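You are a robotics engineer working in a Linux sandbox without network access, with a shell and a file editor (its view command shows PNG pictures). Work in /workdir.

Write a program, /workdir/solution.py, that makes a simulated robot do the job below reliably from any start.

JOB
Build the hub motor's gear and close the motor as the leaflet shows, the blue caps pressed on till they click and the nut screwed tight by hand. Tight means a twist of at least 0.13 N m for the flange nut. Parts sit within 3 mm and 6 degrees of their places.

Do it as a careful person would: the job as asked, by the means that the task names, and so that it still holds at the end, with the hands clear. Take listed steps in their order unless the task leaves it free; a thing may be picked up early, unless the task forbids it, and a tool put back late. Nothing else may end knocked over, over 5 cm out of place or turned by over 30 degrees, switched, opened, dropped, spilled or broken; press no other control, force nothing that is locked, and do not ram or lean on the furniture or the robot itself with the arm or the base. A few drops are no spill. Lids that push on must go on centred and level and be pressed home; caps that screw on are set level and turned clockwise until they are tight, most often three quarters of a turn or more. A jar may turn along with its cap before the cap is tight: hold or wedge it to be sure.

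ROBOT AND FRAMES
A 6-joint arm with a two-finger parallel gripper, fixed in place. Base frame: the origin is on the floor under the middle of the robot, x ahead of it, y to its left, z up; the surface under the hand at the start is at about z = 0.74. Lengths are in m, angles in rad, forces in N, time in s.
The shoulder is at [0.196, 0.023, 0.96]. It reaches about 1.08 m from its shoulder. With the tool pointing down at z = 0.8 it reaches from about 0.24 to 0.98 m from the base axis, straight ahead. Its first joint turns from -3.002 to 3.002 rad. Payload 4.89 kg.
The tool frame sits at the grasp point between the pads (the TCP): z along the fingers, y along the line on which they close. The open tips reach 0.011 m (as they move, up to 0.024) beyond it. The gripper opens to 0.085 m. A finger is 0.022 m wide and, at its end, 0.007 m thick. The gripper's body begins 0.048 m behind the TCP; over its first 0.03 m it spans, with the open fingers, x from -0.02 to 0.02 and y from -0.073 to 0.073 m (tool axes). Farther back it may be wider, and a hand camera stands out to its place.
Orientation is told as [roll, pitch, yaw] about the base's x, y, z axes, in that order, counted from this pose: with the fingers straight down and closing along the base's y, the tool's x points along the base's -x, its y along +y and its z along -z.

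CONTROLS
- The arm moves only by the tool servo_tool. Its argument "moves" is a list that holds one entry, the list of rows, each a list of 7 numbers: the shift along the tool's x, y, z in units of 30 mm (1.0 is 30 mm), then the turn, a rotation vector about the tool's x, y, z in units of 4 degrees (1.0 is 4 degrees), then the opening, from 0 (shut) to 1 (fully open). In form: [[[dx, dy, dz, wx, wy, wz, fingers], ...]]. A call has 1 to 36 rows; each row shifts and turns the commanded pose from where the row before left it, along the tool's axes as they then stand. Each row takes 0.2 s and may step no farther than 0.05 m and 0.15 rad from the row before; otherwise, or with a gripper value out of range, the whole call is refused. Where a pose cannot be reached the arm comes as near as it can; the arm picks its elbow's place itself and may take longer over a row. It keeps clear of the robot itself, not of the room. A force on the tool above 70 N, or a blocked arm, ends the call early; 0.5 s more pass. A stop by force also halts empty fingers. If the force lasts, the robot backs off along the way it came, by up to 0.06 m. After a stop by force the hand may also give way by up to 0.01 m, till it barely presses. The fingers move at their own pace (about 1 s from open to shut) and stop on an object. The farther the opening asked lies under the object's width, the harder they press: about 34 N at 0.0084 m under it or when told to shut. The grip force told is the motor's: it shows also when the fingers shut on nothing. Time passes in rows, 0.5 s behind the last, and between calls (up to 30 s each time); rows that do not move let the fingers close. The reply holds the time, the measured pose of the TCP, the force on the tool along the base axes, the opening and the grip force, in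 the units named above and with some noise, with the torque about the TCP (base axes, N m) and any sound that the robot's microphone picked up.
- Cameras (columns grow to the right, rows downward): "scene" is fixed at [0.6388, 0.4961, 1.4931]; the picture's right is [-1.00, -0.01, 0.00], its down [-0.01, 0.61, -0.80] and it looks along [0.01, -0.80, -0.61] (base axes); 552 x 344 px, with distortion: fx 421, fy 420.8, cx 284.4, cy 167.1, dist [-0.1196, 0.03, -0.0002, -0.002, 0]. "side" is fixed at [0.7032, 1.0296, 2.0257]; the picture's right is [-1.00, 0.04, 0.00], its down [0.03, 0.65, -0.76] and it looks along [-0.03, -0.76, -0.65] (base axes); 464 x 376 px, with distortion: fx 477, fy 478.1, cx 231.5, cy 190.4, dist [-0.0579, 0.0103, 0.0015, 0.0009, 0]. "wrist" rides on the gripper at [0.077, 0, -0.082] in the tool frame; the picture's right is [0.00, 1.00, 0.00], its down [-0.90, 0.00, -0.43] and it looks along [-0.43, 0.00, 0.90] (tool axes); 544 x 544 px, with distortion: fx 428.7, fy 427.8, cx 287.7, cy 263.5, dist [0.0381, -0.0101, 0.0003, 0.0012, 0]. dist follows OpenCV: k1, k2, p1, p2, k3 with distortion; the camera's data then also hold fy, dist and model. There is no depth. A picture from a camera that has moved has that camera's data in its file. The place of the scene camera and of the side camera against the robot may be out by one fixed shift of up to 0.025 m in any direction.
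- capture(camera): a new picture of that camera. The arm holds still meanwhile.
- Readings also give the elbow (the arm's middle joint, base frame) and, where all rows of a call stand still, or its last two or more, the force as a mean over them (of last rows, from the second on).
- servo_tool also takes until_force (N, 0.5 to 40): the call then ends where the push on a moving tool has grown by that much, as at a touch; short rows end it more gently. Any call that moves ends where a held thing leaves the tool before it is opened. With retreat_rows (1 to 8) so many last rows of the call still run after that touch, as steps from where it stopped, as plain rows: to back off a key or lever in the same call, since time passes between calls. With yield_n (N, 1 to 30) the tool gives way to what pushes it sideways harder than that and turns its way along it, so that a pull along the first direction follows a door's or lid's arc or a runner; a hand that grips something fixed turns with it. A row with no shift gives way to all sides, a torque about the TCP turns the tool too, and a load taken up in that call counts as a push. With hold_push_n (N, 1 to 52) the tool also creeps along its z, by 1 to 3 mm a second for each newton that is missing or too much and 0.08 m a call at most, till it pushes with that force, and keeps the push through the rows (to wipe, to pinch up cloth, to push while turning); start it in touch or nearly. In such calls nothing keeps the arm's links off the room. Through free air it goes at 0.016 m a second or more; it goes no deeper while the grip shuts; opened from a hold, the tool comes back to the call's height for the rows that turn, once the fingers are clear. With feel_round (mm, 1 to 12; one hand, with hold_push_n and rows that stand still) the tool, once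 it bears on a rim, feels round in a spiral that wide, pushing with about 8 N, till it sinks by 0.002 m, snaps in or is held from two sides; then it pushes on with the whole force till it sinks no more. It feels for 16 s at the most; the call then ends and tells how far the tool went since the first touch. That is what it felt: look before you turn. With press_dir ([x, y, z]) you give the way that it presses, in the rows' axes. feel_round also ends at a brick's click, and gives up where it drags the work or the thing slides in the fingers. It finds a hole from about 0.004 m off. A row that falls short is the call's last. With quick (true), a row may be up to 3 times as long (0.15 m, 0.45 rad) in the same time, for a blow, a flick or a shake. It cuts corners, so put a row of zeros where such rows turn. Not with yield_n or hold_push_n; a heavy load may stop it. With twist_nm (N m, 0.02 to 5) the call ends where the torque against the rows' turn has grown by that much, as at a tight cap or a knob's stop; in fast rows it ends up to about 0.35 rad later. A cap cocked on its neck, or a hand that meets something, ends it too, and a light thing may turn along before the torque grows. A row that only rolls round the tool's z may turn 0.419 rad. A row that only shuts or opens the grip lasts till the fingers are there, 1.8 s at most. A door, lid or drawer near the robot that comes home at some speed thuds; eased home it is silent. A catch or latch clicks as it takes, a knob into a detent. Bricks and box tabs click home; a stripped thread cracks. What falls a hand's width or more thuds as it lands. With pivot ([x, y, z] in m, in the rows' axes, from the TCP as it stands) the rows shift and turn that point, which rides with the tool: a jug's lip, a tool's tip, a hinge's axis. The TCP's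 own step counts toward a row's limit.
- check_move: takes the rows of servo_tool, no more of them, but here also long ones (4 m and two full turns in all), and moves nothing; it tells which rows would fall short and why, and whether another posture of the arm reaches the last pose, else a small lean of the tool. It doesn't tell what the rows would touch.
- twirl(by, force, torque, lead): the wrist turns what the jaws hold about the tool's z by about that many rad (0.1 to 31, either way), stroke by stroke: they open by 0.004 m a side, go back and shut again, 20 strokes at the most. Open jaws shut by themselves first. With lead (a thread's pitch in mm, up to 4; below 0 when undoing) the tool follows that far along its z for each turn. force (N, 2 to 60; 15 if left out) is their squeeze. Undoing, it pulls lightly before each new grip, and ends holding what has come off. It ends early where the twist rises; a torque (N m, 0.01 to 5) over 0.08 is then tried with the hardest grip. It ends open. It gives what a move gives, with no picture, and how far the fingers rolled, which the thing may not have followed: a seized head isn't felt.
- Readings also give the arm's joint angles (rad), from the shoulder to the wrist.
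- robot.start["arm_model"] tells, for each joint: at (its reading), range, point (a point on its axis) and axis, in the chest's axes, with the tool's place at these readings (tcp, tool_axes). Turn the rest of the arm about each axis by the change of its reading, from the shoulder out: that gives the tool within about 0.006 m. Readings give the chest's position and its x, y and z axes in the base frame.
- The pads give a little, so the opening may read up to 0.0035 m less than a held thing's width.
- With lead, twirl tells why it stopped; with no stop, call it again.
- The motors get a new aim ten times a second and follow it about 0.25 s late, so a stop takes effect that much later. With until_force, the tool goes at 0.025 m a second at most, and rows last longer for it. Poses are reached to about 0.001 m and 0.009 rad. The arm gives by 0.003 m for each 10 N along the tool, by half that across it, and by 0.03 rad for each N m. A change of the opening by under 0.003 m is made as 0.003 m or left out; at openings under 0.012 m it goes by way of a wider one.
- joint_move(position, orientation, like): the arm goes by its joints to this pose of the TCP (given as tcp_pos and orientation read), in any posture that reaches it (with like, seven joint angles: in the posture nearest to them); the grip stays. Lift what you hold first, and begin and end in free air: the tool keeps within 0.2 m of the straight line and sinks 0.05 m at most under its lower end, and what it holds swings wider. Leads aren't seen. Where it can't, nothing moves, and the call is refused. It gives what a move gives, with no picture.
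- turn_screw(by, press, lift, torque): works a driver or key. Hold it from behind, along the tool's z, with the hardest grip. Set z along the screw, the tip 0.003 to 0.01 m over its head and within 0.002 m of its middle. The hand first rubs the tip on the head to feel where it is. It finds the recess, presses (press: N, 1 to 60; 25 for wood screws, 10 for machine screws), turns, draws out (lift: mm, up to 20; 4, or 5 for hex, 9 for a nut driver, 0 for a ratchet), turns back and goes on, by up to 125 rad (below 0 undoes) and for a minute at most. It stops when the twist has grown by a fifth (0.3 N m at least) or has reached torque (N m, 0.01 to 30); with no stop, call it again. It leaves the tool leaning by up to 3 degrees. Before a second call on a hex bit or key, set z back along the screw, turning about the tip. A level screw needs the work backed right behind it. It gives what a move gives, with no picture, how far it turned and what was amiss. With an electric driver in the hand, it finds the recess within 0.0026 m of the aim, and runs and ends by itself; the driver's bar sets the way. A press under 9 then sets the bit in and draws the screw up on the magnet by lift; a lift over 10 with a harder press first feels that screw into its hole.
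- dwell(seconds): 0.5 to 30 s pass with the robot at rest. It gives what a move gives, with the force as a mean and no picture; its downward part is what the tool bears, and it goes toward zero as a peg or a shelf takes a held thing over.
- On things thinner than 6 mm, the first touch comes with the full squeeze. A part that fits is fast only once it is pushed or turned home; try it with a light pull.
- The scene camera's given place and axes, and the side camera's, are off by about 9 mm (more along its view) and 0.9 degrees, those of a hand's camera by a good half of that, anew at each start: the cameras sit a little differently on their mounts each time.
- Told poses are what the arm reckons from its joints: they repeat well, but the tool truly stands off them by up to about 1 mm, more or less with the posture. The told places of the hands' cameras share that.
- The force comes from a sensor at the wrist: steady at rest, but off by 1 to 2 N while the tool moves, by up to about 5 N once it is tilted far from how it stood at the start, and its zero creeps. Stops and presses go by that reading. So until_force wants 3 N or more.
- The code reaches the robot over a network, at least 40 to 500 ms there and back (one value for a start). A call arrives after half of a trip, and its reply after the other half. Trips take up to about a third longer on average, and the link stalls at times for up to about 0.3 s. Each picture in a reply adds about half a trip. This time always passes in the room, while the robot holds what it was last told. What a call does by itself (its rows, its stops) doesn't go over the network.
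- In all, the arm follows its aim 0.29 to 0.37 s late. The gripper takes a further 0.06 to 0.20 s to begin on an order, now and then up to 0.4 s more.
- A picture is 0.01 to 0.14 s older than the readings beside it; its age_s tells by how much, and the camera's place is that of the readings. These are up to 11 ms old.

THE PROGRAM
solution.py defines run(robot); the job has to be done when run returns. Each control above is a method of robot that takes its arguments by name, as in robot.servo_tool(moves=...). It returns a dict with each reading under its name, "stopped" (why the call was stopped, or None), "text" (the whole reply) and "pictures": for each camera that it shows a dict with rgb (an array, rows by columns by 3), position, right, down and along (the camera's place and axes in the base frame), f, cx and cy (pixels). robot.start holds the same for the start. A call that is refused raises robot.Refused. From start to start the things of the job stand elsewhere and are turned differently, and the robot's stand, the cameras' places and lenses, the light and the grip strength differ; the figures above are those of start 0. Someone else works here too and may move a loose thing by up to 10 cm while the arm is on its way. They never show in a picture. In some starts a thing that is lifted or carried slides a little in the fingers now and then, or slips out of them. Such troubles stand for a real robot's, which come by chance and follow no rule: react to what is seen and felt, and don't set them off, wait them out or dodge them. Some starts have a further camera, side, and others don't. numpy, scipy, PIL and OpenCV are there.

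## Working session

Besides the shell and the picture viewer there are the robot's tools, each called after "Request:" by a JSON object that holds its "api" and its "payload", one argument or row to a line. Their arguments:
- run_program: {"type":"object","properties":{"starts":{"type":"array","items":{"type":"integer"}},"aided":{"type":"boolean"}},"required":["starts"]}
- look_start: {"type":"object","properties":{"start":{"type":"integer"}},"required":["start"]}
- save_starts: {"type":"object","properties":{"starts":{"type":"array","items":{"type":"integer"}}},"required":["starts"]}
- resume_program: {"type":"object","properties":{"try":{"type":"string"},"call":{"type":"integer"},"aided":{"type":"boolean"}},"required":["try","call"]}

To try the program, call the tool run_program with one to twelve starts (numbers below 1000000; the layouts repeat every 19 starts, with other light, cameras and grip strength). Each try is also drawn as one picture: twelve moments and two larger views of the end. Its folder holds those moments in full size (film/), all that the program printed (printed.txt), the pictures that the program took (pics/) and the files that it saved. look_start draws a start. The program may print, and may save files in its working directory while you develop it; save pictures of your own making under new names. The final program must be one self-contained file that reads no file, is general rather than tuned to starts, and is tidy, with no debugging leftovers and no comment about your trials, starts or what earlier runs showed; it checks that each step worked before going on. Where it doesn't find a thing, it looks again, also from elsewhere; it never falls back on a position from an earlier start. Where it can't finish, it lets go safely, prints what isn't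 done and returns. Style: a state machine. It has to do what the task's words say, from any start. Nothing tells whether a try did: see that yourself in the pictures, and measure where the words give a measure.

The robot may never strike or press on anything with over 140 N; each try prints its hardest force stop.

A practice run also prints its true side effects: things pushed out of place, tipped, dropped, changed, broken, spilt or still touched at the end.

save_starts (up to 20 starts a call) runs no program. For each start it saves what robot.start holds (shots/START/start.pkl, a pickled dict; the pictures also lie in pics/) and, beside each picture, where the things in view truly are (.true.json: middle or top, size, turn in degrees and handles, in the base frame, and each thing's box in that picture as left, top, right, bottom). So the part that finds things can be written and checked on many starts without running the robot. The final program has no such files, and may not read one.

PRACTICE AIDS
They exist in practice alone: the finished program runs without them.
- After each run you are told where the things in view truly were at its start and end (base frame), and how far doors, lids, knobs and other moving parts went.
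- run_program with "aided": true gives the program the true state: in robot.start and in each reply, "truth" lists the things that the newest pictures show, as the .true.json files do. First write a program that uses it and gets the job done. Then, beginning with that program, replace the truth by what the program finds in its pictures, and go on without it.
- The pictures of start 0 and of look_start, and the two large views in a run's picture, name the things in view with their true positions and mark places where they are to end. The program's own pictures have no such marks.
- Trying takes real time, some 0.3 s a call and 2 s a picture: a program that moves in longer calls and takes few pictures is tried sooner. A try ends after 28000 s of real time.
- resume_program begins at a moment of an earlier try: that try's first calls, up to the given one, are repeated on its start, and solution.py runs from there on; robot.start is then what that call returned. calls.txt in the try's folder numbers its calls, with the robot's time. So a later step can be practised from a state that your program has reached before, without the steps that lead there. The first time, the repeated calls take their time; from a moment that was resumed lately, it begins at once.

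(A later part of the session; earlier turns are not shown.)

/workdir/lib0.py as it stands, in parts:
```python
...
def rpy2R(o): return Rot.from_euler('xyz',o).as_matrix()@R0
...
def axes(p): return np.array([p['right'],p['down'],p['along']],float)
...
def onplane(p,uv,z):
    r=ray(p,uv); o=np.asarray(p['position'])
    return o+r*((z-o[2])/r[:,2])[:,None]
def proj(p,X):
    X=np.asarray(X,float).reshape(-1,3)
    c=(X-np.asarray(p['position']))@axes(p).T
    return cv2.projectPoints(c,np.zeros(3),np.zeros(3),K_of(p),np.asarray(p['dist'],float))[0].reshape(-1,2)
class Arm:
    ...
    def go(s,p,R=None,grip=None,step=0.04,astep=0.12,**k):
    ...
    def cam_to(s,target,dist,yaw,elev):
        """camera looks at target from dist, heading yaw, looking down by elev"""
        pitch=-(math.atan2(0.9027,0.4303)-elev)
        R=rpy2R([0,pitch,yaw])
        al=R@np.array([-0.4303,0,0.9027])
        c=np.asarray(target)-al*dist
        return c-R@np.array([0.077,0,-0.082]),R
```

View /workdir/v/a.png

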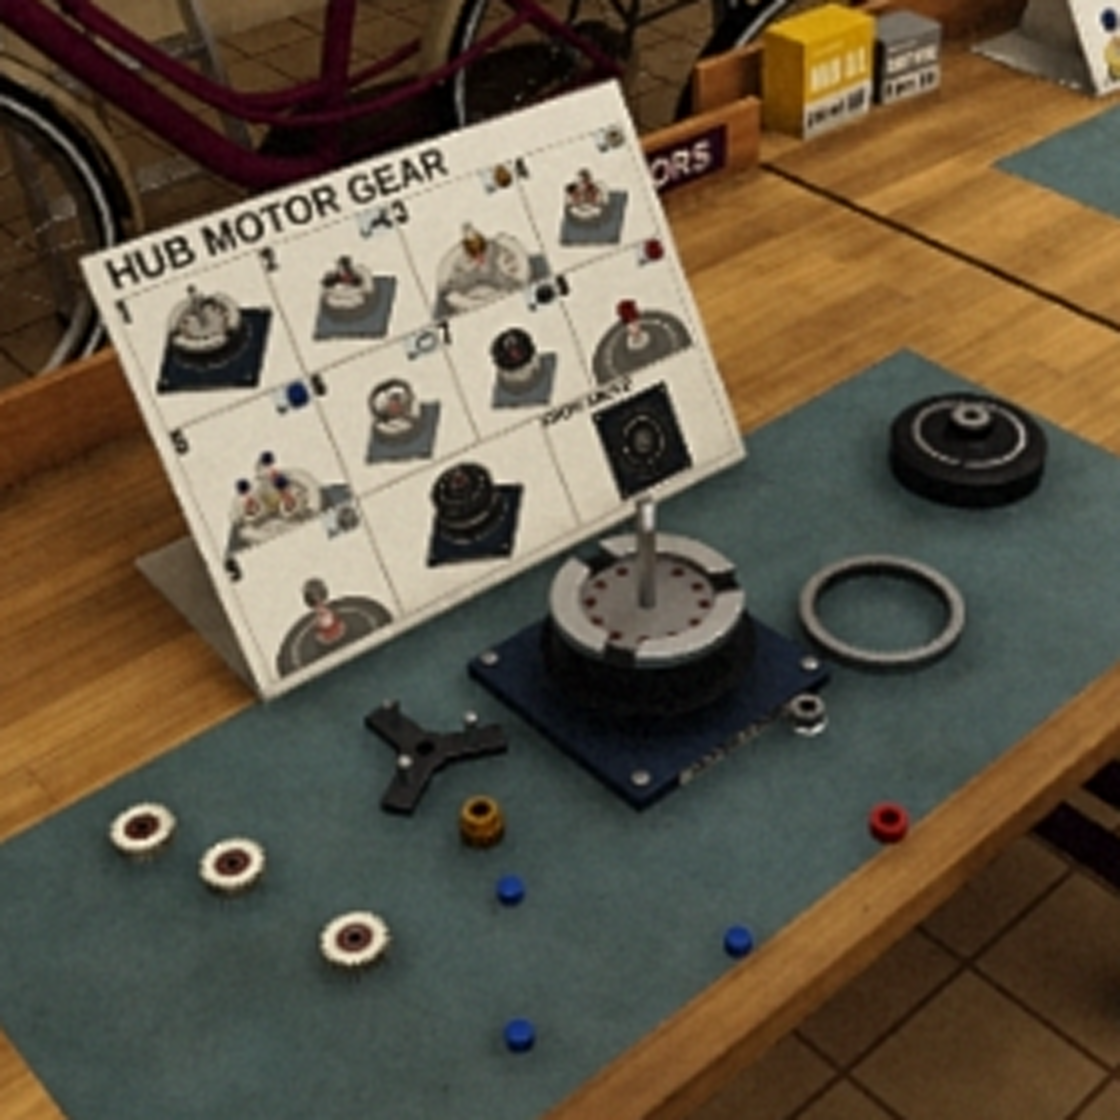

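```bash
cd /workdir; cat lib0.py > solution.py; cat >> solution.py <<'EOF'
def run(robot):
    a=Arm(robot)
    shots=[]
    def cap(tag):
        r=robot.capture(camera='wrist'); a.last=r
        shots.append((tag,r)); print(tag,r['tcp_pos'],r['orientation'],r['clock'])
    print(a.go([0.5,-0.35,1.1])['text'])
    yaw=np.radians(-55)
    p,R=a.cam_to([0.85,-0.47,0.86],0.42,yaw,np.radians(45)); a.go(p,R); cap('leaf')
    lat=np.array([np.cos(yaw+np.pi/2),np.sin(yaw+np.pi/2),0])
    fw=np.array([np.cos(yaw),np.sin(yaw),0])
    for k in (0.11,0,-0.11):
        p,R=a.cam_to(np.array([0.85,-0.47,0.86])+k*lat,0.26,yaw,np.radians(45)); print(p); a.go(p,R); cap('leaf%.2f'%k)
    a.go(a.p+[0,0,0.08]-0.1*fw)
    m=np.array([0.705,-0.335,0.8])
    p,R=a.cam_to(m,0.3,yaw,np.radians(64.5)); a.go(p,R); cap('motor')
    p,R=a.cam_to(m,0.24,yaw,np.radians(64.5)); a.go(p,R); cap('motor2')
    p,R=a.cam_to(m,0.26,yaw,np.radians(90)); a.go(p,R); cap('motor3')
    p,R=a.cam_to(m,0.26,yaw,np.radians(35)); a.go(p,R); cap('motor4')
    a.go(a.p+[0,0,0.08])
    for t in [(0.828,-0.262),(0.778,-0.194),(0.837,-0.106),(0.756,-0.147),(0.536,-0.203),(0.583,-0.296),(0.53,-0.396),(0.453,-0.585)]:
        p,R=a.cam_to([t[0],t[1],0.75],0.19,yaw,np.radians(64.5))
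        a.go([p[0],p[1],0.95],R); a.go(p,R); cap('part'); a.go([p[0],p[1],0.95],R)
    print(a.last['text'])
    pickle.dump(shots,open('shots.pkl','wb'))
EOF
```

```text
(no output)
```

Request:
{"api": "run_program", "payload": {
  "starts": [0],
  "aided": true
}}

```text
start 0: the program crashed; ended at 6 s after 3 calls; force stops 0; side effects: none; picture: runs/003_start0/film.png
truly, at the start (base frame, m): planet carrier middle [0.828, -0.262, 0.754], turned -133.0 degrees; sun gear middle [0.778, -0.194, 0.751], turned -133.0 degrees; planet gear middle [0.918, -0.157, 0.746], turned -8.0 degrees; planet gear middle [0.837, -0.106, 0.746], turned 93.0 degrees; planet gear middle [0.979, -0.183, 0.746], turned -134.0 degrees; ring gear middle [0.53, -0.396, 0.746], turned -105.0 degrees; motor cover middle [0.453, -0.585, 0.763], turned 96.0 degrees; axle spacer middle [0.536, -0.203, 0.746], turned -176.0 degrees; pin cap middle [0.74, -0.049, 0.745], turned 153.0 degrees; pin cap middle [0.625, -0.114, 0.745], turned -104.0 degrees; pin cap middle [0.756, -0.147, 0.745], turned 61.0 degrees; flange nut middle [0.583, -0.296, 0.747], turned -107.0 degrees
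truly, at the end (base frame, m): planet carrier middle [0.828, -0.262, 0.754], turned -133.0 degrees; sun gear middle [0.778, -0.194, 0.751], turned -133.0 degrees; planet gear middle [0.918, -0.157, 0.746], turned -8.0 degrees; planet gear middle [0.837, -0.106, 0.746], turned 93.0 degrees; planet gear middle [0.979, -0.183, 0.746], turned -134.0 degrees; ring gear middle [0.53, -0.396, 0.746], turned -105.0 degrees; motor cover middle [0.453, -0.585, 0.763], turned 96.0 degrees; axle spacer middle [0.536, -0.203, 0.746], turned -176.0 degrees; pin cap middle [0.74, -0.049, 0.745], turned 153.0 degrees; pin cap middle [0.625, -0.114, 0.745], turned -104.0 degrees; pin cap middle [0.756, -0.147, 0.745], turned 61.0 degrees; flange nut middle [0.583, -0.296, 0.747], turned -107.0 degrees; hub motor leaflet middle [0.843, -0.514, 0.873], turned -137.0 degrees
clock: 2.6
tcp_pos: [0.5001, -0.3497, 1.1001]
orientation: [-0.002, 0.0, 0.002]
contact_force: [-0.4, -0.5, 0.5]
ft_torque: [0.07, -0.07, 0.0]
gripper_width: 0.0851
grip_force: 0.0
joint angles: [-0.911, 0.133, 0.0, 1.539, 1.672, 1.573, -0.913]
elbow: [0.1, -0.0402, 1.381]
joints allow a turn about the tool's z of: [3.84, -2.094]
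chest position: [0.0001, -0.0001, 0.9602]
chest axes: [[1.0, 0.0001, 0.0], [-0.0001, 1.0, 0.0], [0.0, 0.0, 1.0]]
Traceback (most recent call last):
  File "solution.py", line 60, in run
    p,R=a.cam_to([0.85,-0.47,0.86],0.42,yaw,np.radians(45)); a.go(p,R); cap('leaf')
                                                                        ~~~^^^^^^^^
  File "solution.py", line 57, in cap
    shots.append((tag,r)); print(tag,r['tcp_pos'],r['orientation'],r['clock'])
                                     ~^^^^^^^^^^^
KeyError: 'tcp_pos'
```

```bash
cd /workdir; sed -i "s/r=robot.capture(camera='wrist'); a.last=r/r=robot.capture(camera='wrist')/; s/shots.append((tag,r)); print(tag,r\['tcp_pos'\],r\['orientation'\],r\['clock'\])/shots.append((tag,r,a.p,a.R)); print(tag,a.p,list(r.keys()),list(a.last['pictures'].keys()),r['text'])/" solution.py; ls runs/003_start0 runs/003_start0/*; cat runs/003_start0/calls.txt
```

```text
runs/003_start0/calls.txt
runs/003_start0/film.png
runs/003_start0/printed.txt
runs/003_start0/solution.py

runs/003_start0:
calls.txt
film
film.png
pics
printed.txt
solution.py

runs/003_start0/film:
00_0s.png
01_0s.png
02_0s.png
03_5s.png
04_5s.png
05_5s.png
06_5s.png
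07_5s.png
08_5s.png
09_6s.png
10_6s.png
11_6s.png

runs/003_start0/pics:
000_scene.json
000_scene.png
000_side.json
000_side.png
000_wrist.json
000_wrist.png
004_wrist.json
004_wrist.png
1 2.6 s servo_tool
2 5.2 s servo_tool
3 5.5 s capture
```

Request:
{"api": "run_program", "payload": {
  "starts": [0],
  "aided": true
}}

```text
start 0: the program ran to its end; ended at 67 s after 51 calls; force stops 0; side effects: none; picture: runs/004_start0/film.png
truly, at the start (base frame, m): planet carrier middle [0.828, -0.262, 0.754], turned -133.0 degrees; sun gear middle [0.778, -0.194, 0.751], turned -133.0 degrees; planet gear middle [0.918, -0.157, 0.746], turned -8.0 degrees; planet gear middle [0.837, -0.106, 0.746], turned 93.0 degrees; planet gear middle [0.979, -0.183, 0.746], turned -134.0 degrees; ring gear middle [0.53, -0.396, 0.746], turned -105.0 degrees; motor cover middle [0.453, -0.585, 0.763], turned 96.0 degrees; axle spacer middle [0.536, -0.203, 0.746], turned -176.0 degrees; pin cap middle [0.74, -0.049, 0.745], turned 153.0 degrees; pin cap middle [0.625, -0.114, 0.745], turned -104.0 degrees; pin cap middle [0.756, -0.147, 0.745], turned 61.0 degrees; flange nut middle [0.583, -0.296, 0.747], turned -107.0 degrees
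truly, at the end (base frame, m): planet carrier middle [0.828, -0.262, 0.754], turned -133.0 degrees; sun gear middle [0.778, -0.194, 0.751], turned -133.0 degrees; planet gear middle [0.918, -0.157, 0.746], turned -8.0 degrees; planet gear middle [0.837, -0.106, 0.746], turned 93.0 degrees; planet gear middle [0.979, -0.183, 0.746], turned -134.0 degrees; ring gear middle [0.53, -0.396, 0.746], turned -105.0 degrees; motor cover middle [0.453, -0.585, 0.763], turned 96.0 degrees; axle spacer middle [0.536, -0.203, 0.746], turned -176.0 degrees; pin cap middle [0.74, -0.049, 0.745], turned 153.0 degrees; pin cap middle [0.625, -0.114, 0.745], turned -104.0 degrees; pin cap middle [0.756, -0.147, 0.745], turned 61.0 degrees; flange nut middle [0.583, -0.296, 0.747], turned -107.0 degrees; hub motor leaflet middle [0.843, -0.514, 0.873], turned -137.0 degrees
clock: 2.4
tcp_pos: [0.4999, -0.3495, 1.0997]
orientation: [-0.002, 0.002, 0.002]
contact_force: [-0.6, -0.3, 0.3]
ft_torque: [0.04, -0.1, -0.01]
gripper_width: 0.0851
grip_force: 0.0
joint angles: [-0.911, 0.131, 0.0, 1.541, 1.674, 1.574, -0.911]
elbow: [0.1, -0.0402, 1.381]
joints allow a turn about the tool's z of: [3.84, -2.094]
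chest position: [0.0001, -0.0001, 0.9602]
chest axes: [[1.0, 0.0001, 0.0], [-0.0001, 1.0, 0.0], [0.0, 0.0, 1.0]]
leaf [ 0.7371 -0.3095  1.1057] ['stopped', 'text', 'taken', 'truth', 'pictures'] [] taken
[ 0.89199389 -0.33819435  0.9922806 ]
leaf0.11 [ 0.8921 -0.338   0.9923] ['stopped', 'text', 'taken', 'truth', 'pictures'] [] taken
[ 0.80188717 -0.40128775  0.9922806 ]
leaf0.00 [ 0.8026 -0.4022  0.9926] ['stopped', 'text', 'taken', 'truth', 'pictures'] [] taken
[ 0.71178044 -0.46438116  0.9922806 ]
leaf-0.11 [ 0.7127 -0.463   0.9914] ['stopped', 'text', 'taken', 'truth', 'pictures'] [] taken
motor [ 0.6748 -0.2923  0.9892] ['stopped', 'text', 'taken', 'truth', 'pictures'] [] taken
motor2 [ 0.6904 -0.3133  0.9343] ['stopped', 'text', 'taken', 'truth', 'pictures'] [] taken
motor3 [ 0.7241 -0.3631  0.9533] ['stopped', 'text', 'taken', 'truth', 'pictures'] [] taken
motor4 [ 0.6442 -0.2485  0.9162] ['stopped', 'text', 'taken', 'truth', 'pictures'] [] taken
part [ 0.8259 -0.2585  0.8399] ['stopped', 'text', 'taken', 'truth', 'pictures'] [] taken
part [ 0.7751 -0.1904  0.8402] ['stopped', 'text', 'taken', 'truth', 'pictures'] [] taken
part [ 0.8346 -0.1017  0.8392] ['stopped', 'text', 'taken', 'truth', 'pictures'] [] taken
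part [ 0.7529 -0.143   0.8391] ['stopped', 'text', 'taken', 'truth', 'pictures'] [] taken
part [ 0.533  -0.1994  0.8398] ['stopped', 'text', 'taken', 'truth', 'pictures'] [] taken
part [ 0.5807 -0.2919  0.8399] ['stopped', 'text', 'taken', 'truth', 'pictures'] [] taken
part [ 0.5273 -0.3924  0.8398] ['stopped', 'text', 'taken', 'truth', 'pictures'] [] taken
part [ 0.4501 -0.5811  0.8397] ['stopped', 'text', 'taken', 'truth', 'pictures'] [] taken
clock: 67.2
tcp_pos: [0.4504, -0.58, 0.9505]
orientation: [0.0, 0.002, -0.96]
contact_force: [0.1, 0.3, 0.6]
ft_torque: [-0.05, 0.0, 0.0]
gripper_width: 0.0851
grip_force: 0.1
joint angles: [-1.171, 0.538, 0.0, 1.377, 1.913, 1.571, -0.211]
elbow: [0.151, -0.1981, 1.325]
joints allow a turn about the tool's z of: [3.142, -2.793]
chest position: [0.0001, -0.0001, 0.9602]
chest axes: [[1.0, 0.0, 0.0], [0.0, 1.0, 0.0], [0.0, 0.0, 1.0]]
```

```bash
cd /workdir; ls runs/004_start0 runs/004_start0/pics; cat > mont.py <<'EOF'
import sys,cv2,numpy as np
def mont(files,out,cols=2,scale=1.0):
    ims=[cv2.imread(f) if isinstance(f,str) else f for f in files]
    ims=[cv2.resize(i,None,fx=scale,fy=scale,interpolation=cv2.INTER_CUBIC if scale>1 else cv2.INTER_AREA) for i in ims]
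    h=max(i.shape[0] for i in ims); w=max(i.shape[1] for i in ims)
    rows=(len(ims)+cols-1)//cols
    o=np.zeros((rows*h,cols*w,3),np.uint8)
    for k,i in enumerate(ims):
        if i.ndim==2: i=cv2.cvtColor(i,cv2.COLOR_GRAY2BGR)
        o[k//cols*h:k//cols*h+i.shape[0],k%cols*w:k%cols*w+i.shape[1]]=i
    cv2.imwrite(out,o)
if __name__=='__main__':
    mont(sys.argv[4:],sys.argv[1],int(sys.argv[2]),float(sys.argv[3]))
EOF
F=($(ls runs/004_start0/pics/*wrist.png)); python3 mont.py v/a.png 2 1.6 ${F[@]:1:4}; python3 mont.py v/b.png 2 1.6 ${F[@]:5:4};  python3 mont.py v/c.png 4 0.9 ${F[@]:9:8}
```

```text
runs/004_start0:
calls.txt
film
film.png
pics
printed.txt
shots.pkl
solution.py

runs/004_start0/pics:
000_scene.json
000_scene.png
000_side.json
000_side.png
000_wrist.json
000_wrist.png
004_wrist.json
004_wrist.png
006_wrist.json
006_wrist.png
008_wrist.json
008_wrist.png
011_wrist.json
011_wrist.png
014_wrist.json
014_wrist.png
017_wrist.json
017_wrist.png
019_wrist.json
019_wrist.png
021_wrist.json
021_wrist.png
026_wrist.json
026_wrist.png
031_wrist.json
031_wrist.png
036_wrist.json
036_wrist.png
041_wrist.json
041_wrist.png
046_wrist.json
046_wrist.png
051_wrist.json
051_wrist.png
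056_wrist.json
056_wrist.png
061_wrist.json
061_wrist.png
```

View /workdir/v/a.png

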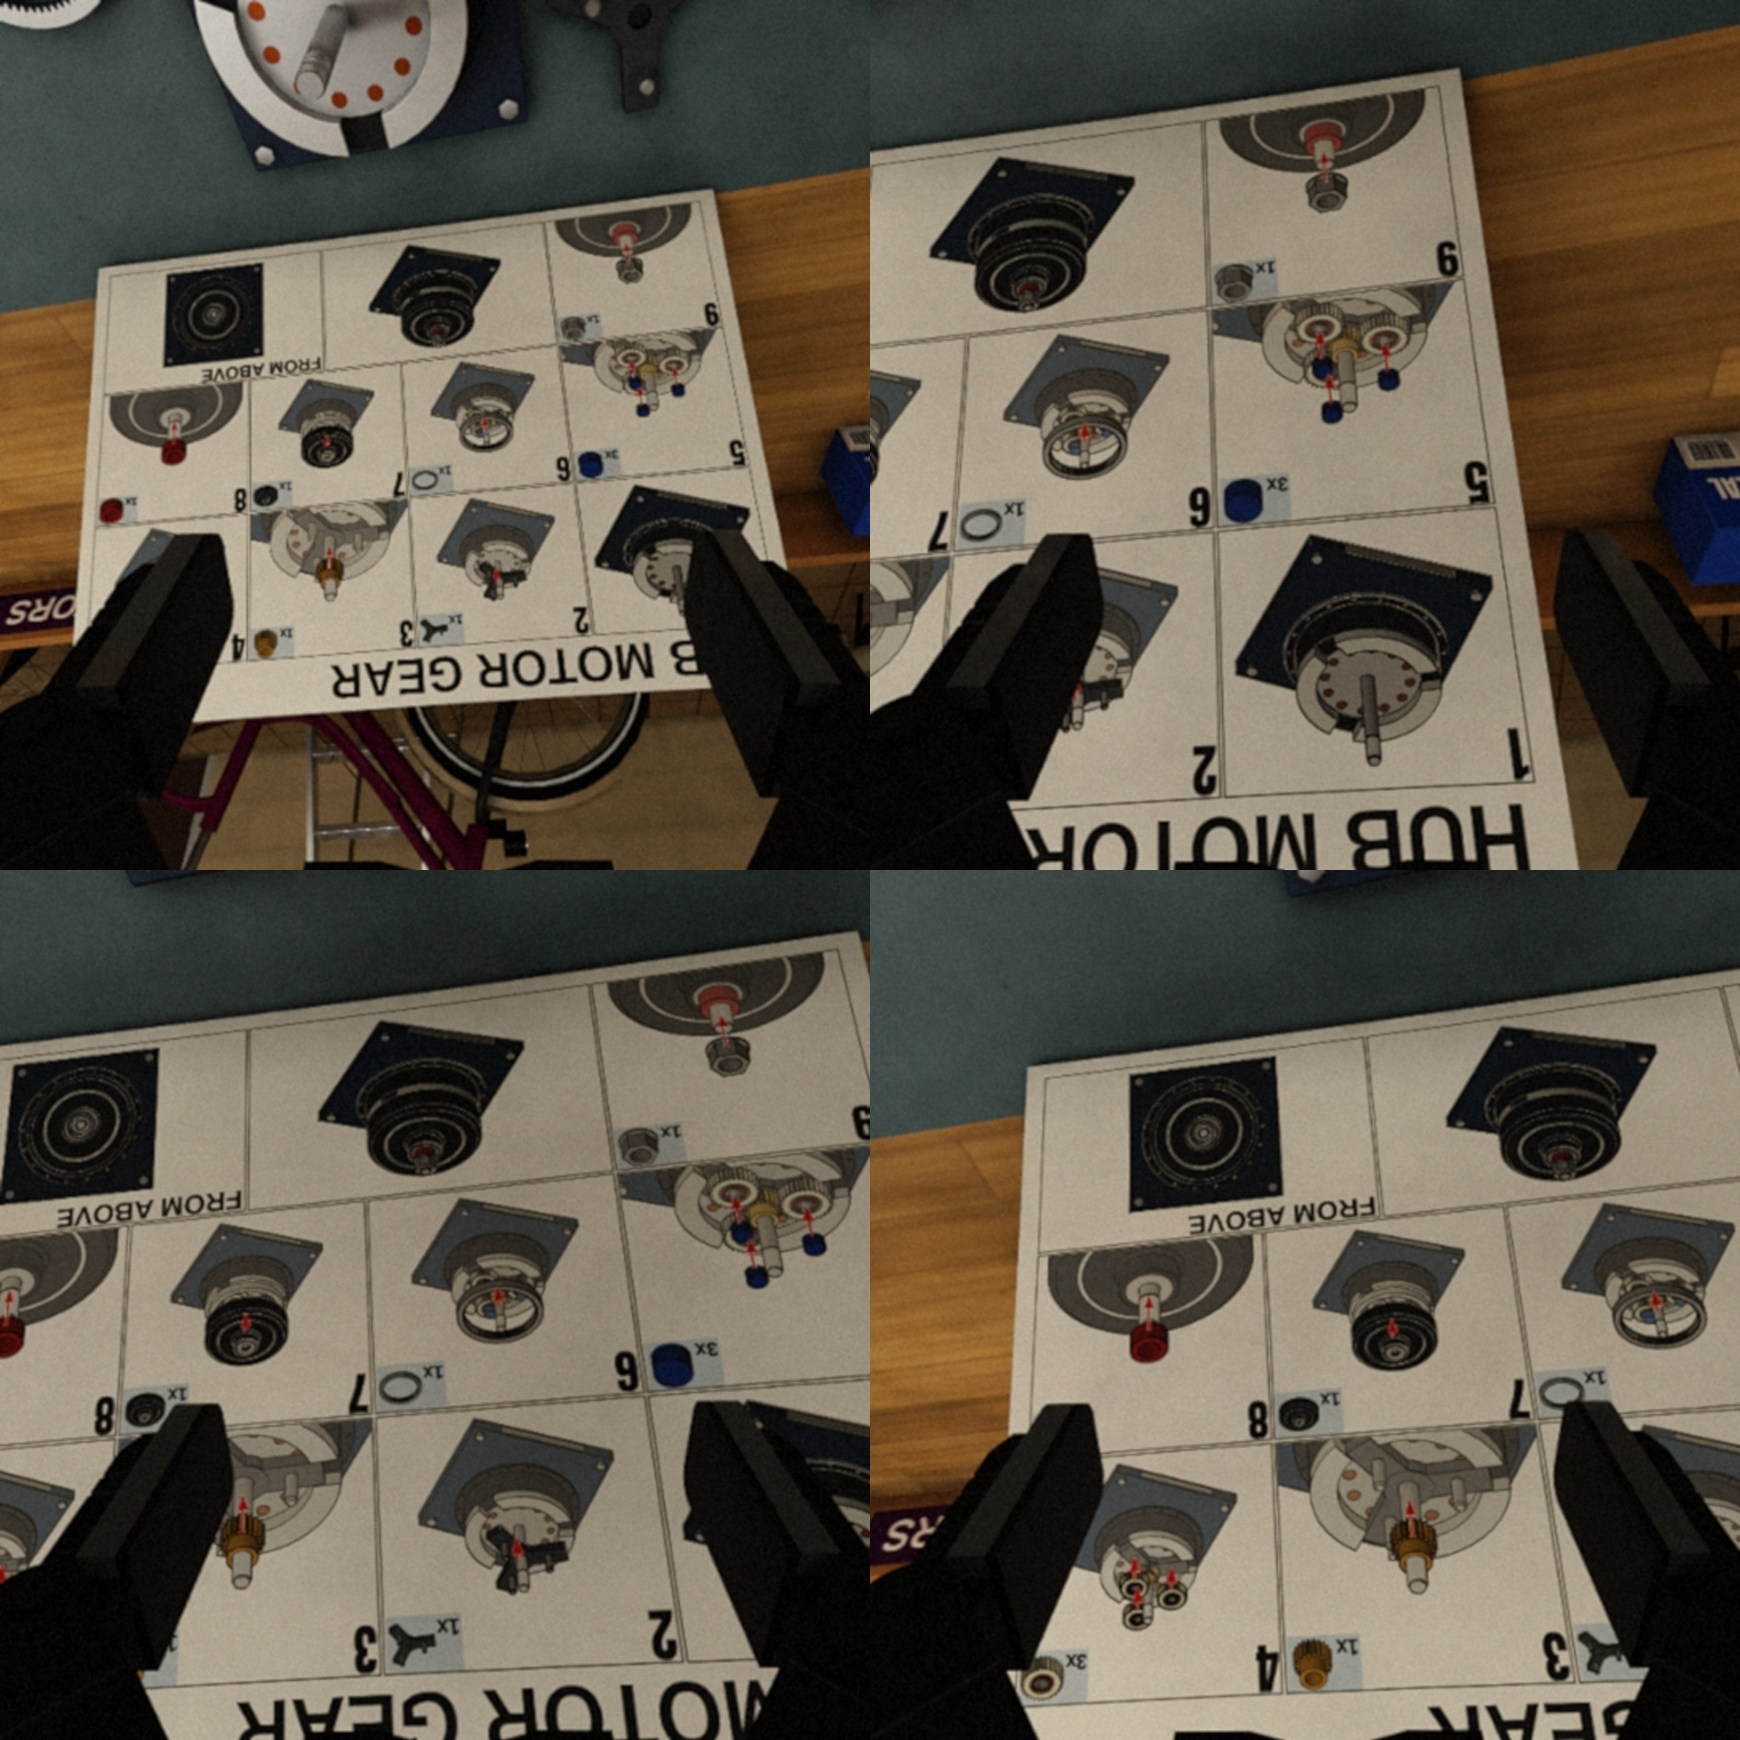

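View /workdir/v/b.png

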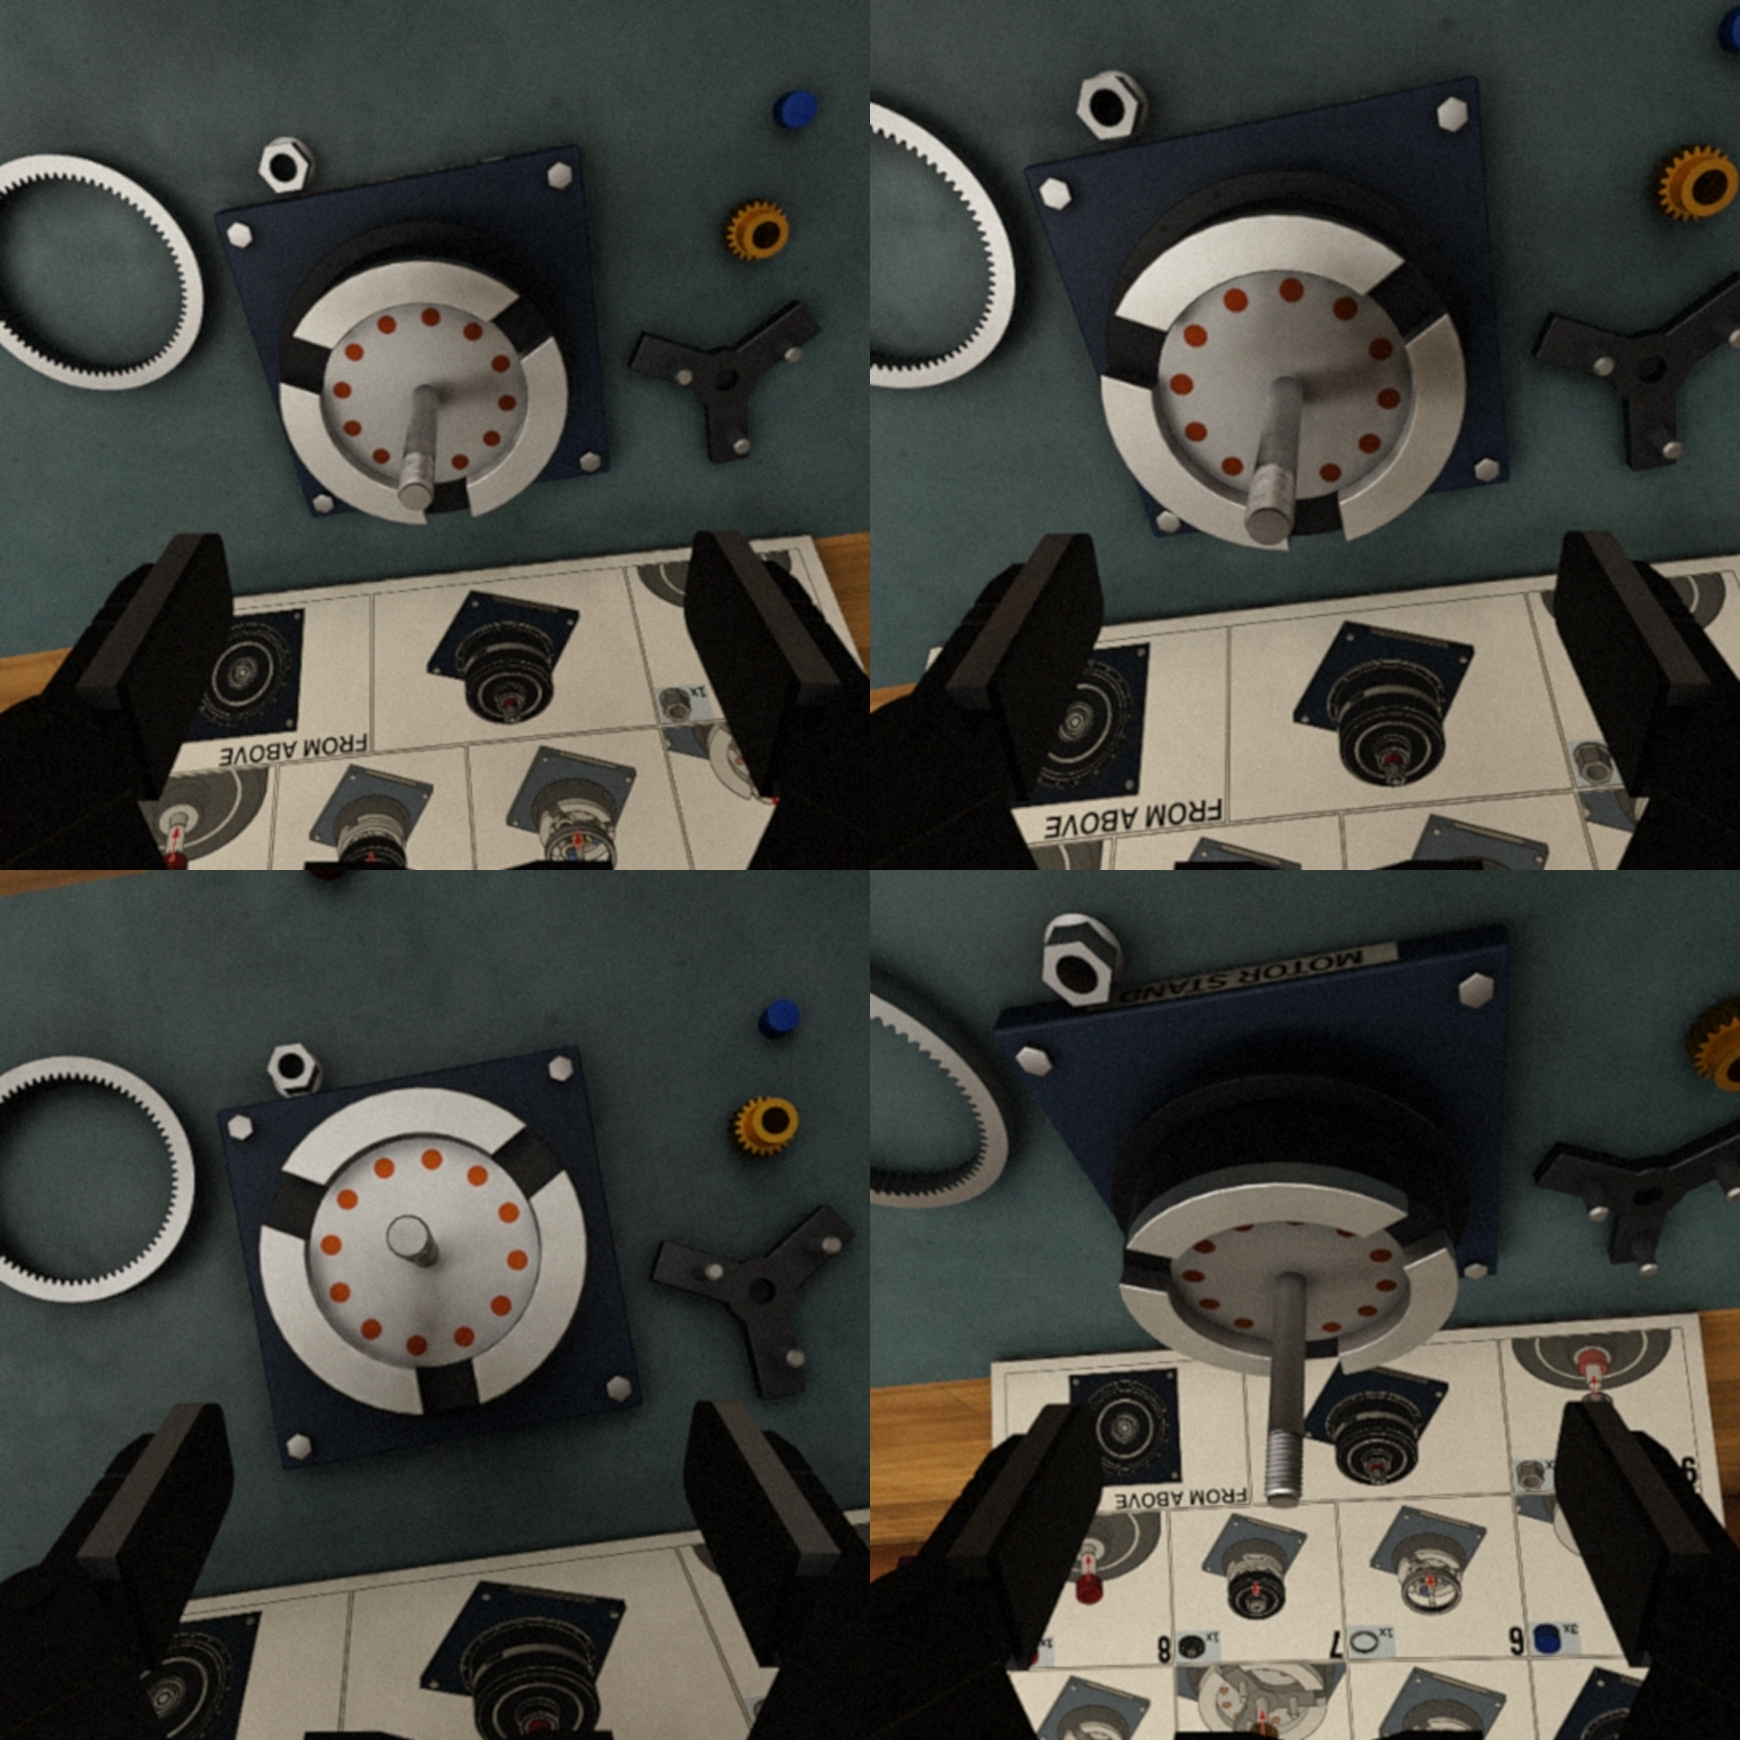

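View /workdir/v/c.png

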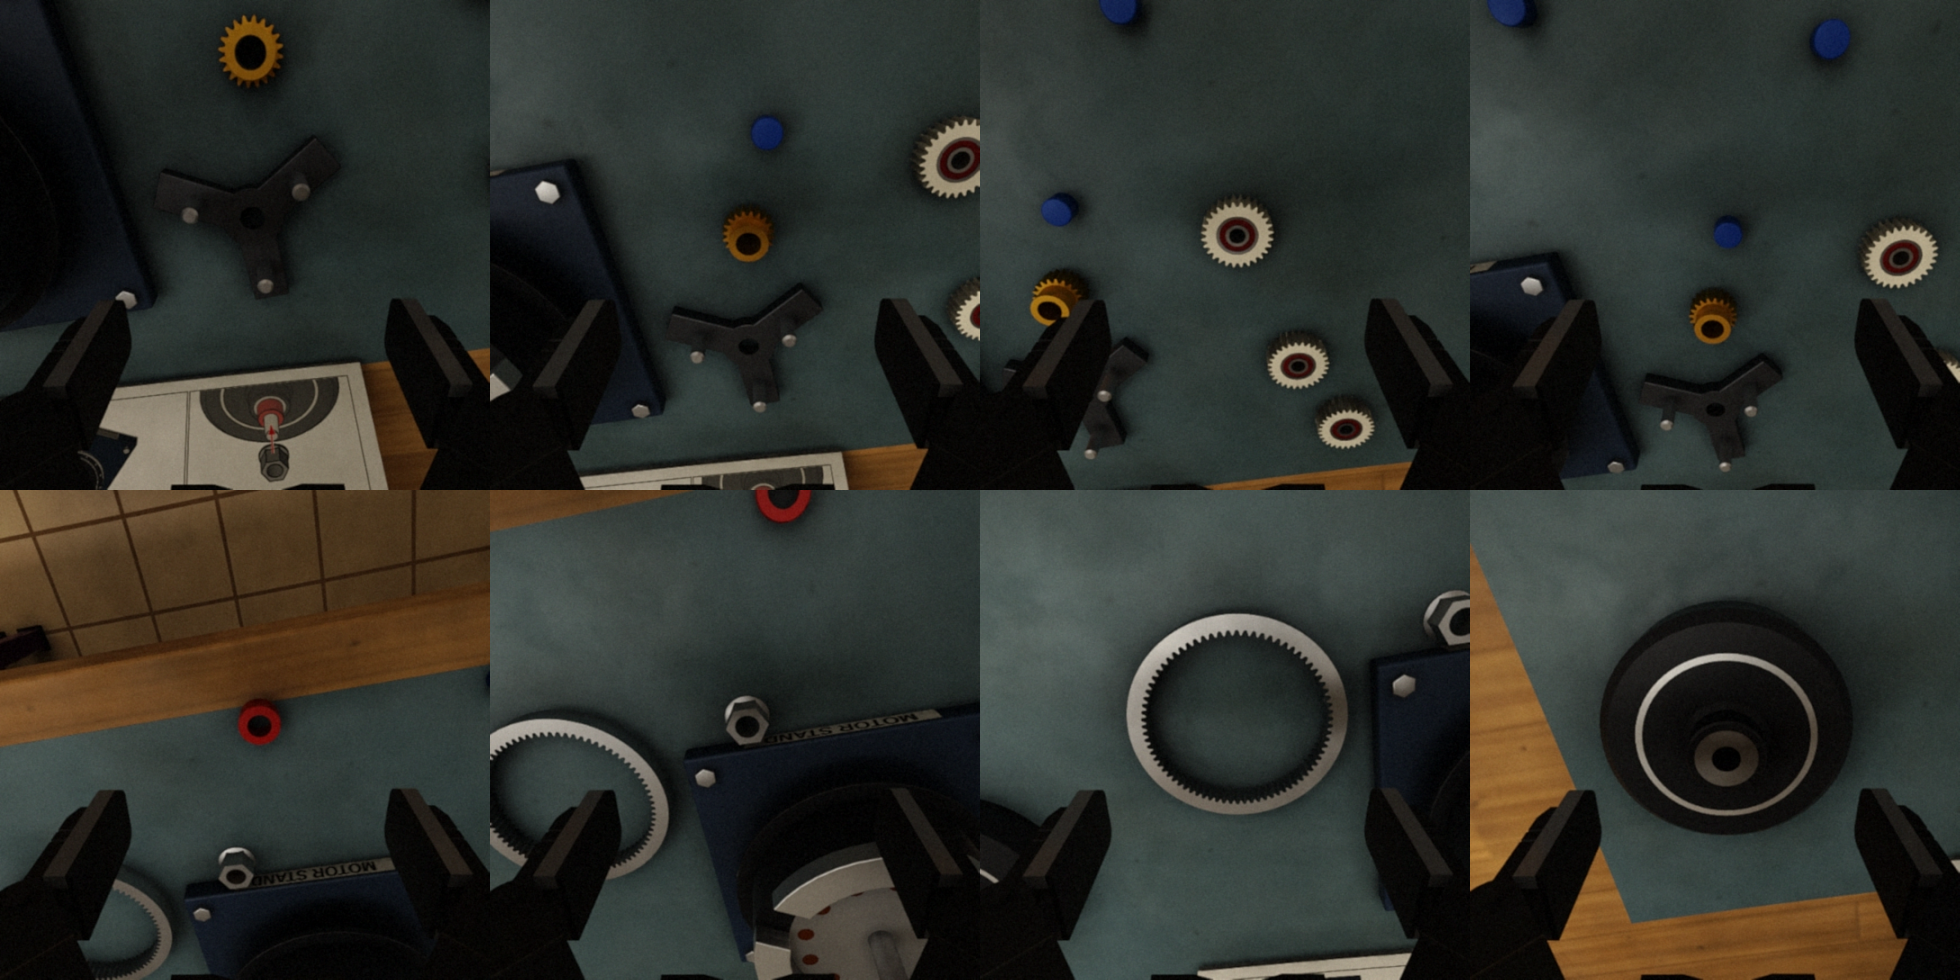

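```bash
cd /workdir; cat > m1.py <<'EOF'
from lib0 import *
from scipy.optimize import least_squares
sh=pickle.load(open('runs/004_start0/shots.pkl','rb'))
for i,(t,r,p,R) in enumerate(sh):
    c=r['pictures']['wrist']
    if i<8: print(t,np.round(R.T@(c['position']-p),4),np.round(axes(c)@R,4).tolist())
def dots(c):
    im=c['rgb'].astype(np.float32); im=cv2.GaussianBlur(im,(0,0),0.8)
    s=im.sum(2)+30
    m=((im[...,0]-im[...,1])/s>0.13)&((im[...,0]-im[...,2])/s>0.2)
    n,l,st,ce=cv2.connectedComponentsWithStats(m.astype(np.uint8))
    return np.array([ce[i] for i in range(1,n) if 25<st[i,4]<400 and st[i,4]>0.6*st[i,2]*st[i,3]])
obs=[]
for i in (4,5,6,7):
    c=sh[i][1]['pictures']['wrist']; d=dots(c)
    w=onplane(c,d,0.80); k=np.linalg.norm(w[:,:2]-[0.705,-0.335],axis=1)<0.055
    print(i,len(d),k.sum(),w[k].mean(0)); obs.append((c,d[k]))
def fix(c,h):
    c=dict(c); A=axes(c); c['position']=c['position']+h[:3]@A
    A=Rot.from_rotvec(h[3:]).as_matrix()@A; c['right'],c['down'],c['along']=A; return c
def res(x,use=True):
    out=[]
    a=x[4]+np.arange(12)*np.pi/6
    P=np.c_[x[0]+x[3]*np.cos(a),x[1]+x[3]*np.sin(a),np.full(12,x[2])]
    for c,d in obs:
        q=proj(fix(c,x[5:]),P); j=np.linalg.norm(d[:,None]-q[None],axis=2).argmin(1)
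        out.append((d-q[j]).ravel())
    out.append(x[5:8]/0.004*0.3); out.append(x[8:]/0.006*0.3)
    return np.concatenate(out)
best=min((least_squares(res,[0.705,-0.335,z,0.034,a,0,0,0,0,0,0],loss='soft_l1',x_scale=0.01) for a in (0,.2,.4) for z in (.79,.8)),key=lambda r:r.cost)
print(best.x.round(4),np.std(best.fun)); 
np.save('x1.npy',best.x)
print(sh[4][1]['truth'])
EOF
python3 m1.py | cut -c1-600
```

```text
leaf [ 0.0765  0.0002 -0.0807] [[-0.0022, 1.0001, -0.0023], [-0.9014, -0.003, -0.433], [-0.433, 0.001, 0.9014]]
leaf0.11 [ 0.0765  0.0001 -0.0807] [[-0.0001, 1.0, -0.0023], [-0.9018, -0.001, -0.4321], [-0.432, 0.002, 0.9018]]
leaf0.00 [ 0.0763  0.0004 -0.0807] [[-0.0011, 0.9999, 0.0006], [-0.9031, -0.0007, -0.4295], [-0.4295, -0.001, 0.903]]
leaf-0.11 [ 0.0764 -0.0002 -0.0808] [[0.0004, 1.0, -0.0002], [-0.9019, 0.0003, -0.432], [-0.432, 0.0004, 0.9019]]
motor [ 0.0759  0.0003 -0.0808] [[-0.0003, 0.9999, -0.0014], [-0.9033, -0.001, -0.429], [-0.429, 0.0012, 0.9034]]
motor2 [ 0.0765  0.0004 -0.0806] [[-0.0018, 0.9999, -0.0002], [-0.9019, -0.0017, -0.432], [-0.432, -0.0006, 0.9018]]
motor3 [ 0.076   0.0002 -0.081 ] [[-0.0, 1.0, -0.0008], [-0.9029, -0.0004, -0.4299], [-0.4298, 0.0007, 0.9029]]
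motor4 [ 0.0764  0.0005 -0.0804] [[0.0005, 1.0, 0.0003], [-0.9029, 0.0007, -0.4298], [-0.4299, -0.0, 0.9029]]
4 16 11 [ 0.68498158 -0.33072146  0.8       ]
5 12 11 [ 0.68516598 -0.33078388  0.8       ]
6 14 11 [ 0.68831154 -0.3315352   0.8       ]
7 13 8 [ 0.69317014 -0.34403634  0.8       ]
[ 0.6871 -0.3317  0.8058  0.0356 -0.0015  0.0009  0.0009 -0.0084  0.0024
 -0.0022 -0.0061] 0.15766406996360482
[{'name': 'planet carrier', 'centre': [0.828, -0.262, 0.754], 'size': [0.097, 0.084, 0.029], 'yaw': -133.0, 'tilt': 0, 'foot_top_z': [0.74, 0.769]}, {'name': 'sun gear', 'centre': [0.778, -0.194, 0.751], 'size': [0.024, 0.024, 0.022], 'yaw': -133.0, 'tilt': 0, 'foot_top_z': [0.74, 0.762]}, {'name': 'planet gear', 'centre': [0.918, -0.157, 0.746], 'size': [0.034, 0.034, 0.012], 'yaw': -8.0, 'tilt': 0, 'foot_top_z': [0.74, 0.752]}, {'name': 'planet gear', 'centre': [0.837, -0.106, 0.746], 'size': [0.034, 0.034, 0.012], 'yaw': 93.0, 'tilt': 0, 'foot_top_z': [0.74, 0.752]}, {'name': 'planet gear',
```

```bash
cd /workdir; cat lib0.py > solution.py; cat >> solution.py <<'EOF'
def run(robot):
    a=Arm(robot)
    shots=[]
    def cap(tag):
        a.last=robot.servo_tool(moves=[[[0,0,0,0,0,0,a.grip]]*2])
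        r=robot.capture(camera='wrist')
        shots.append((tag,r,a.p,a.R,a.last))
    a.go([0.6,-0.3,1.1])
    y0=np.radians(-45)
    m=np.array([0.687,-0.332,0.805])
    for dy,el,d in [(0,64.5,0.3),(0,90,0.28),(0,40,0.28),(50,64.5,0.26),(100,64.5,0.26),(100,88,0.3),(-50,64.5,0.26),(-90,64.5,0.26),(-90,88,0.3),(0,64.5,0.22)]:
        p,R=a.cam_to(m,d,y0+np.radians(dy),np.radians(el)); a.go(p,R); cap('cal')
    # motion semantics
    a.go([0.6,-0.2,0.95],rpy2R([0,0,y0]))
    for i in range(4):
        r=robot.servo_tool(moves=[[[0,0,0,0,0,0,1]]]); print('zero',r['tcp_pos'],r['orientation'],r['clock'])
    for i in range(4):
        r=robot.servo_tool(moves=[[[0,0,0.01,0,0,0,1]]]); print('.3mm',r['tcp_pos'],r['orientation'],r['clock'])
    for i in range(4):
        s=1 if i%2==0 else -1
        r=robot.servo_tool(moves=[[[s*1.5,0,0,0,0,0,1]]*3]); print('big',r['tcp_pos'],r['orientation'],r['clock'])
    r=robot.servo_tool(moves=[[[0,0,0,0,0,0,1]]*3]); print('zero',r['tcp_pos'],r['orientation'],r['clock'])
    a.last=r
    # finger lengths
    for g in (1,0.7,0.45,0.25,0.15,0.0):
        a.go([0.66,-0.17,0.79],rpy2R([0,0,y0]),grip=g)
        a.last=robot.servo_tool(moves=[[[0,0,0,0,0,0,g]]*4])
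        cap('fing%.2f'%g)
        r=a.go([0.66,-0.17,0.745],until_force=4,step=0.002)
        print(g,r['tcp_pos'],r['gripper_width'],r['contact_force'],r['stopped'],r['clock'])
        r=robot.dwell(seconds=1); a.last=r; print('  ',r['tcp_pos'],r['contact_force'])
    print(r['text'])
    a.go([0.66,-0.17,0.9],grip=1)
    for t,yw in [((0.828,-0.262),-90),((0.778,-0.194),-90),((0.837,-0.106),-45),((0.74,-0.049),-45),((0.536,-0.203),-45),((0.583,-0.296),-45),((0.53,-0.396),-45),((0.453,-0.585),-45)]:
        for el,d in ((90,0.19),(35,0.19)):
            if t[0] in (0.583,): d=0.22 if el==35 else 0.26
            if t[0] in (0.453,): d=0.22
            p,R=a.cam_to([t[0],t[1],0.75],d,np.radians(yw),np.radians(el))
            a.go([p[0],p[1],0.95],R); a.go(p,R); cap('part'); a.go([p[0],p[1],0.95],R)
    pickle.dump(shots,open('shots.pkl','wb'))
EOF
```

```text
(no output)
```

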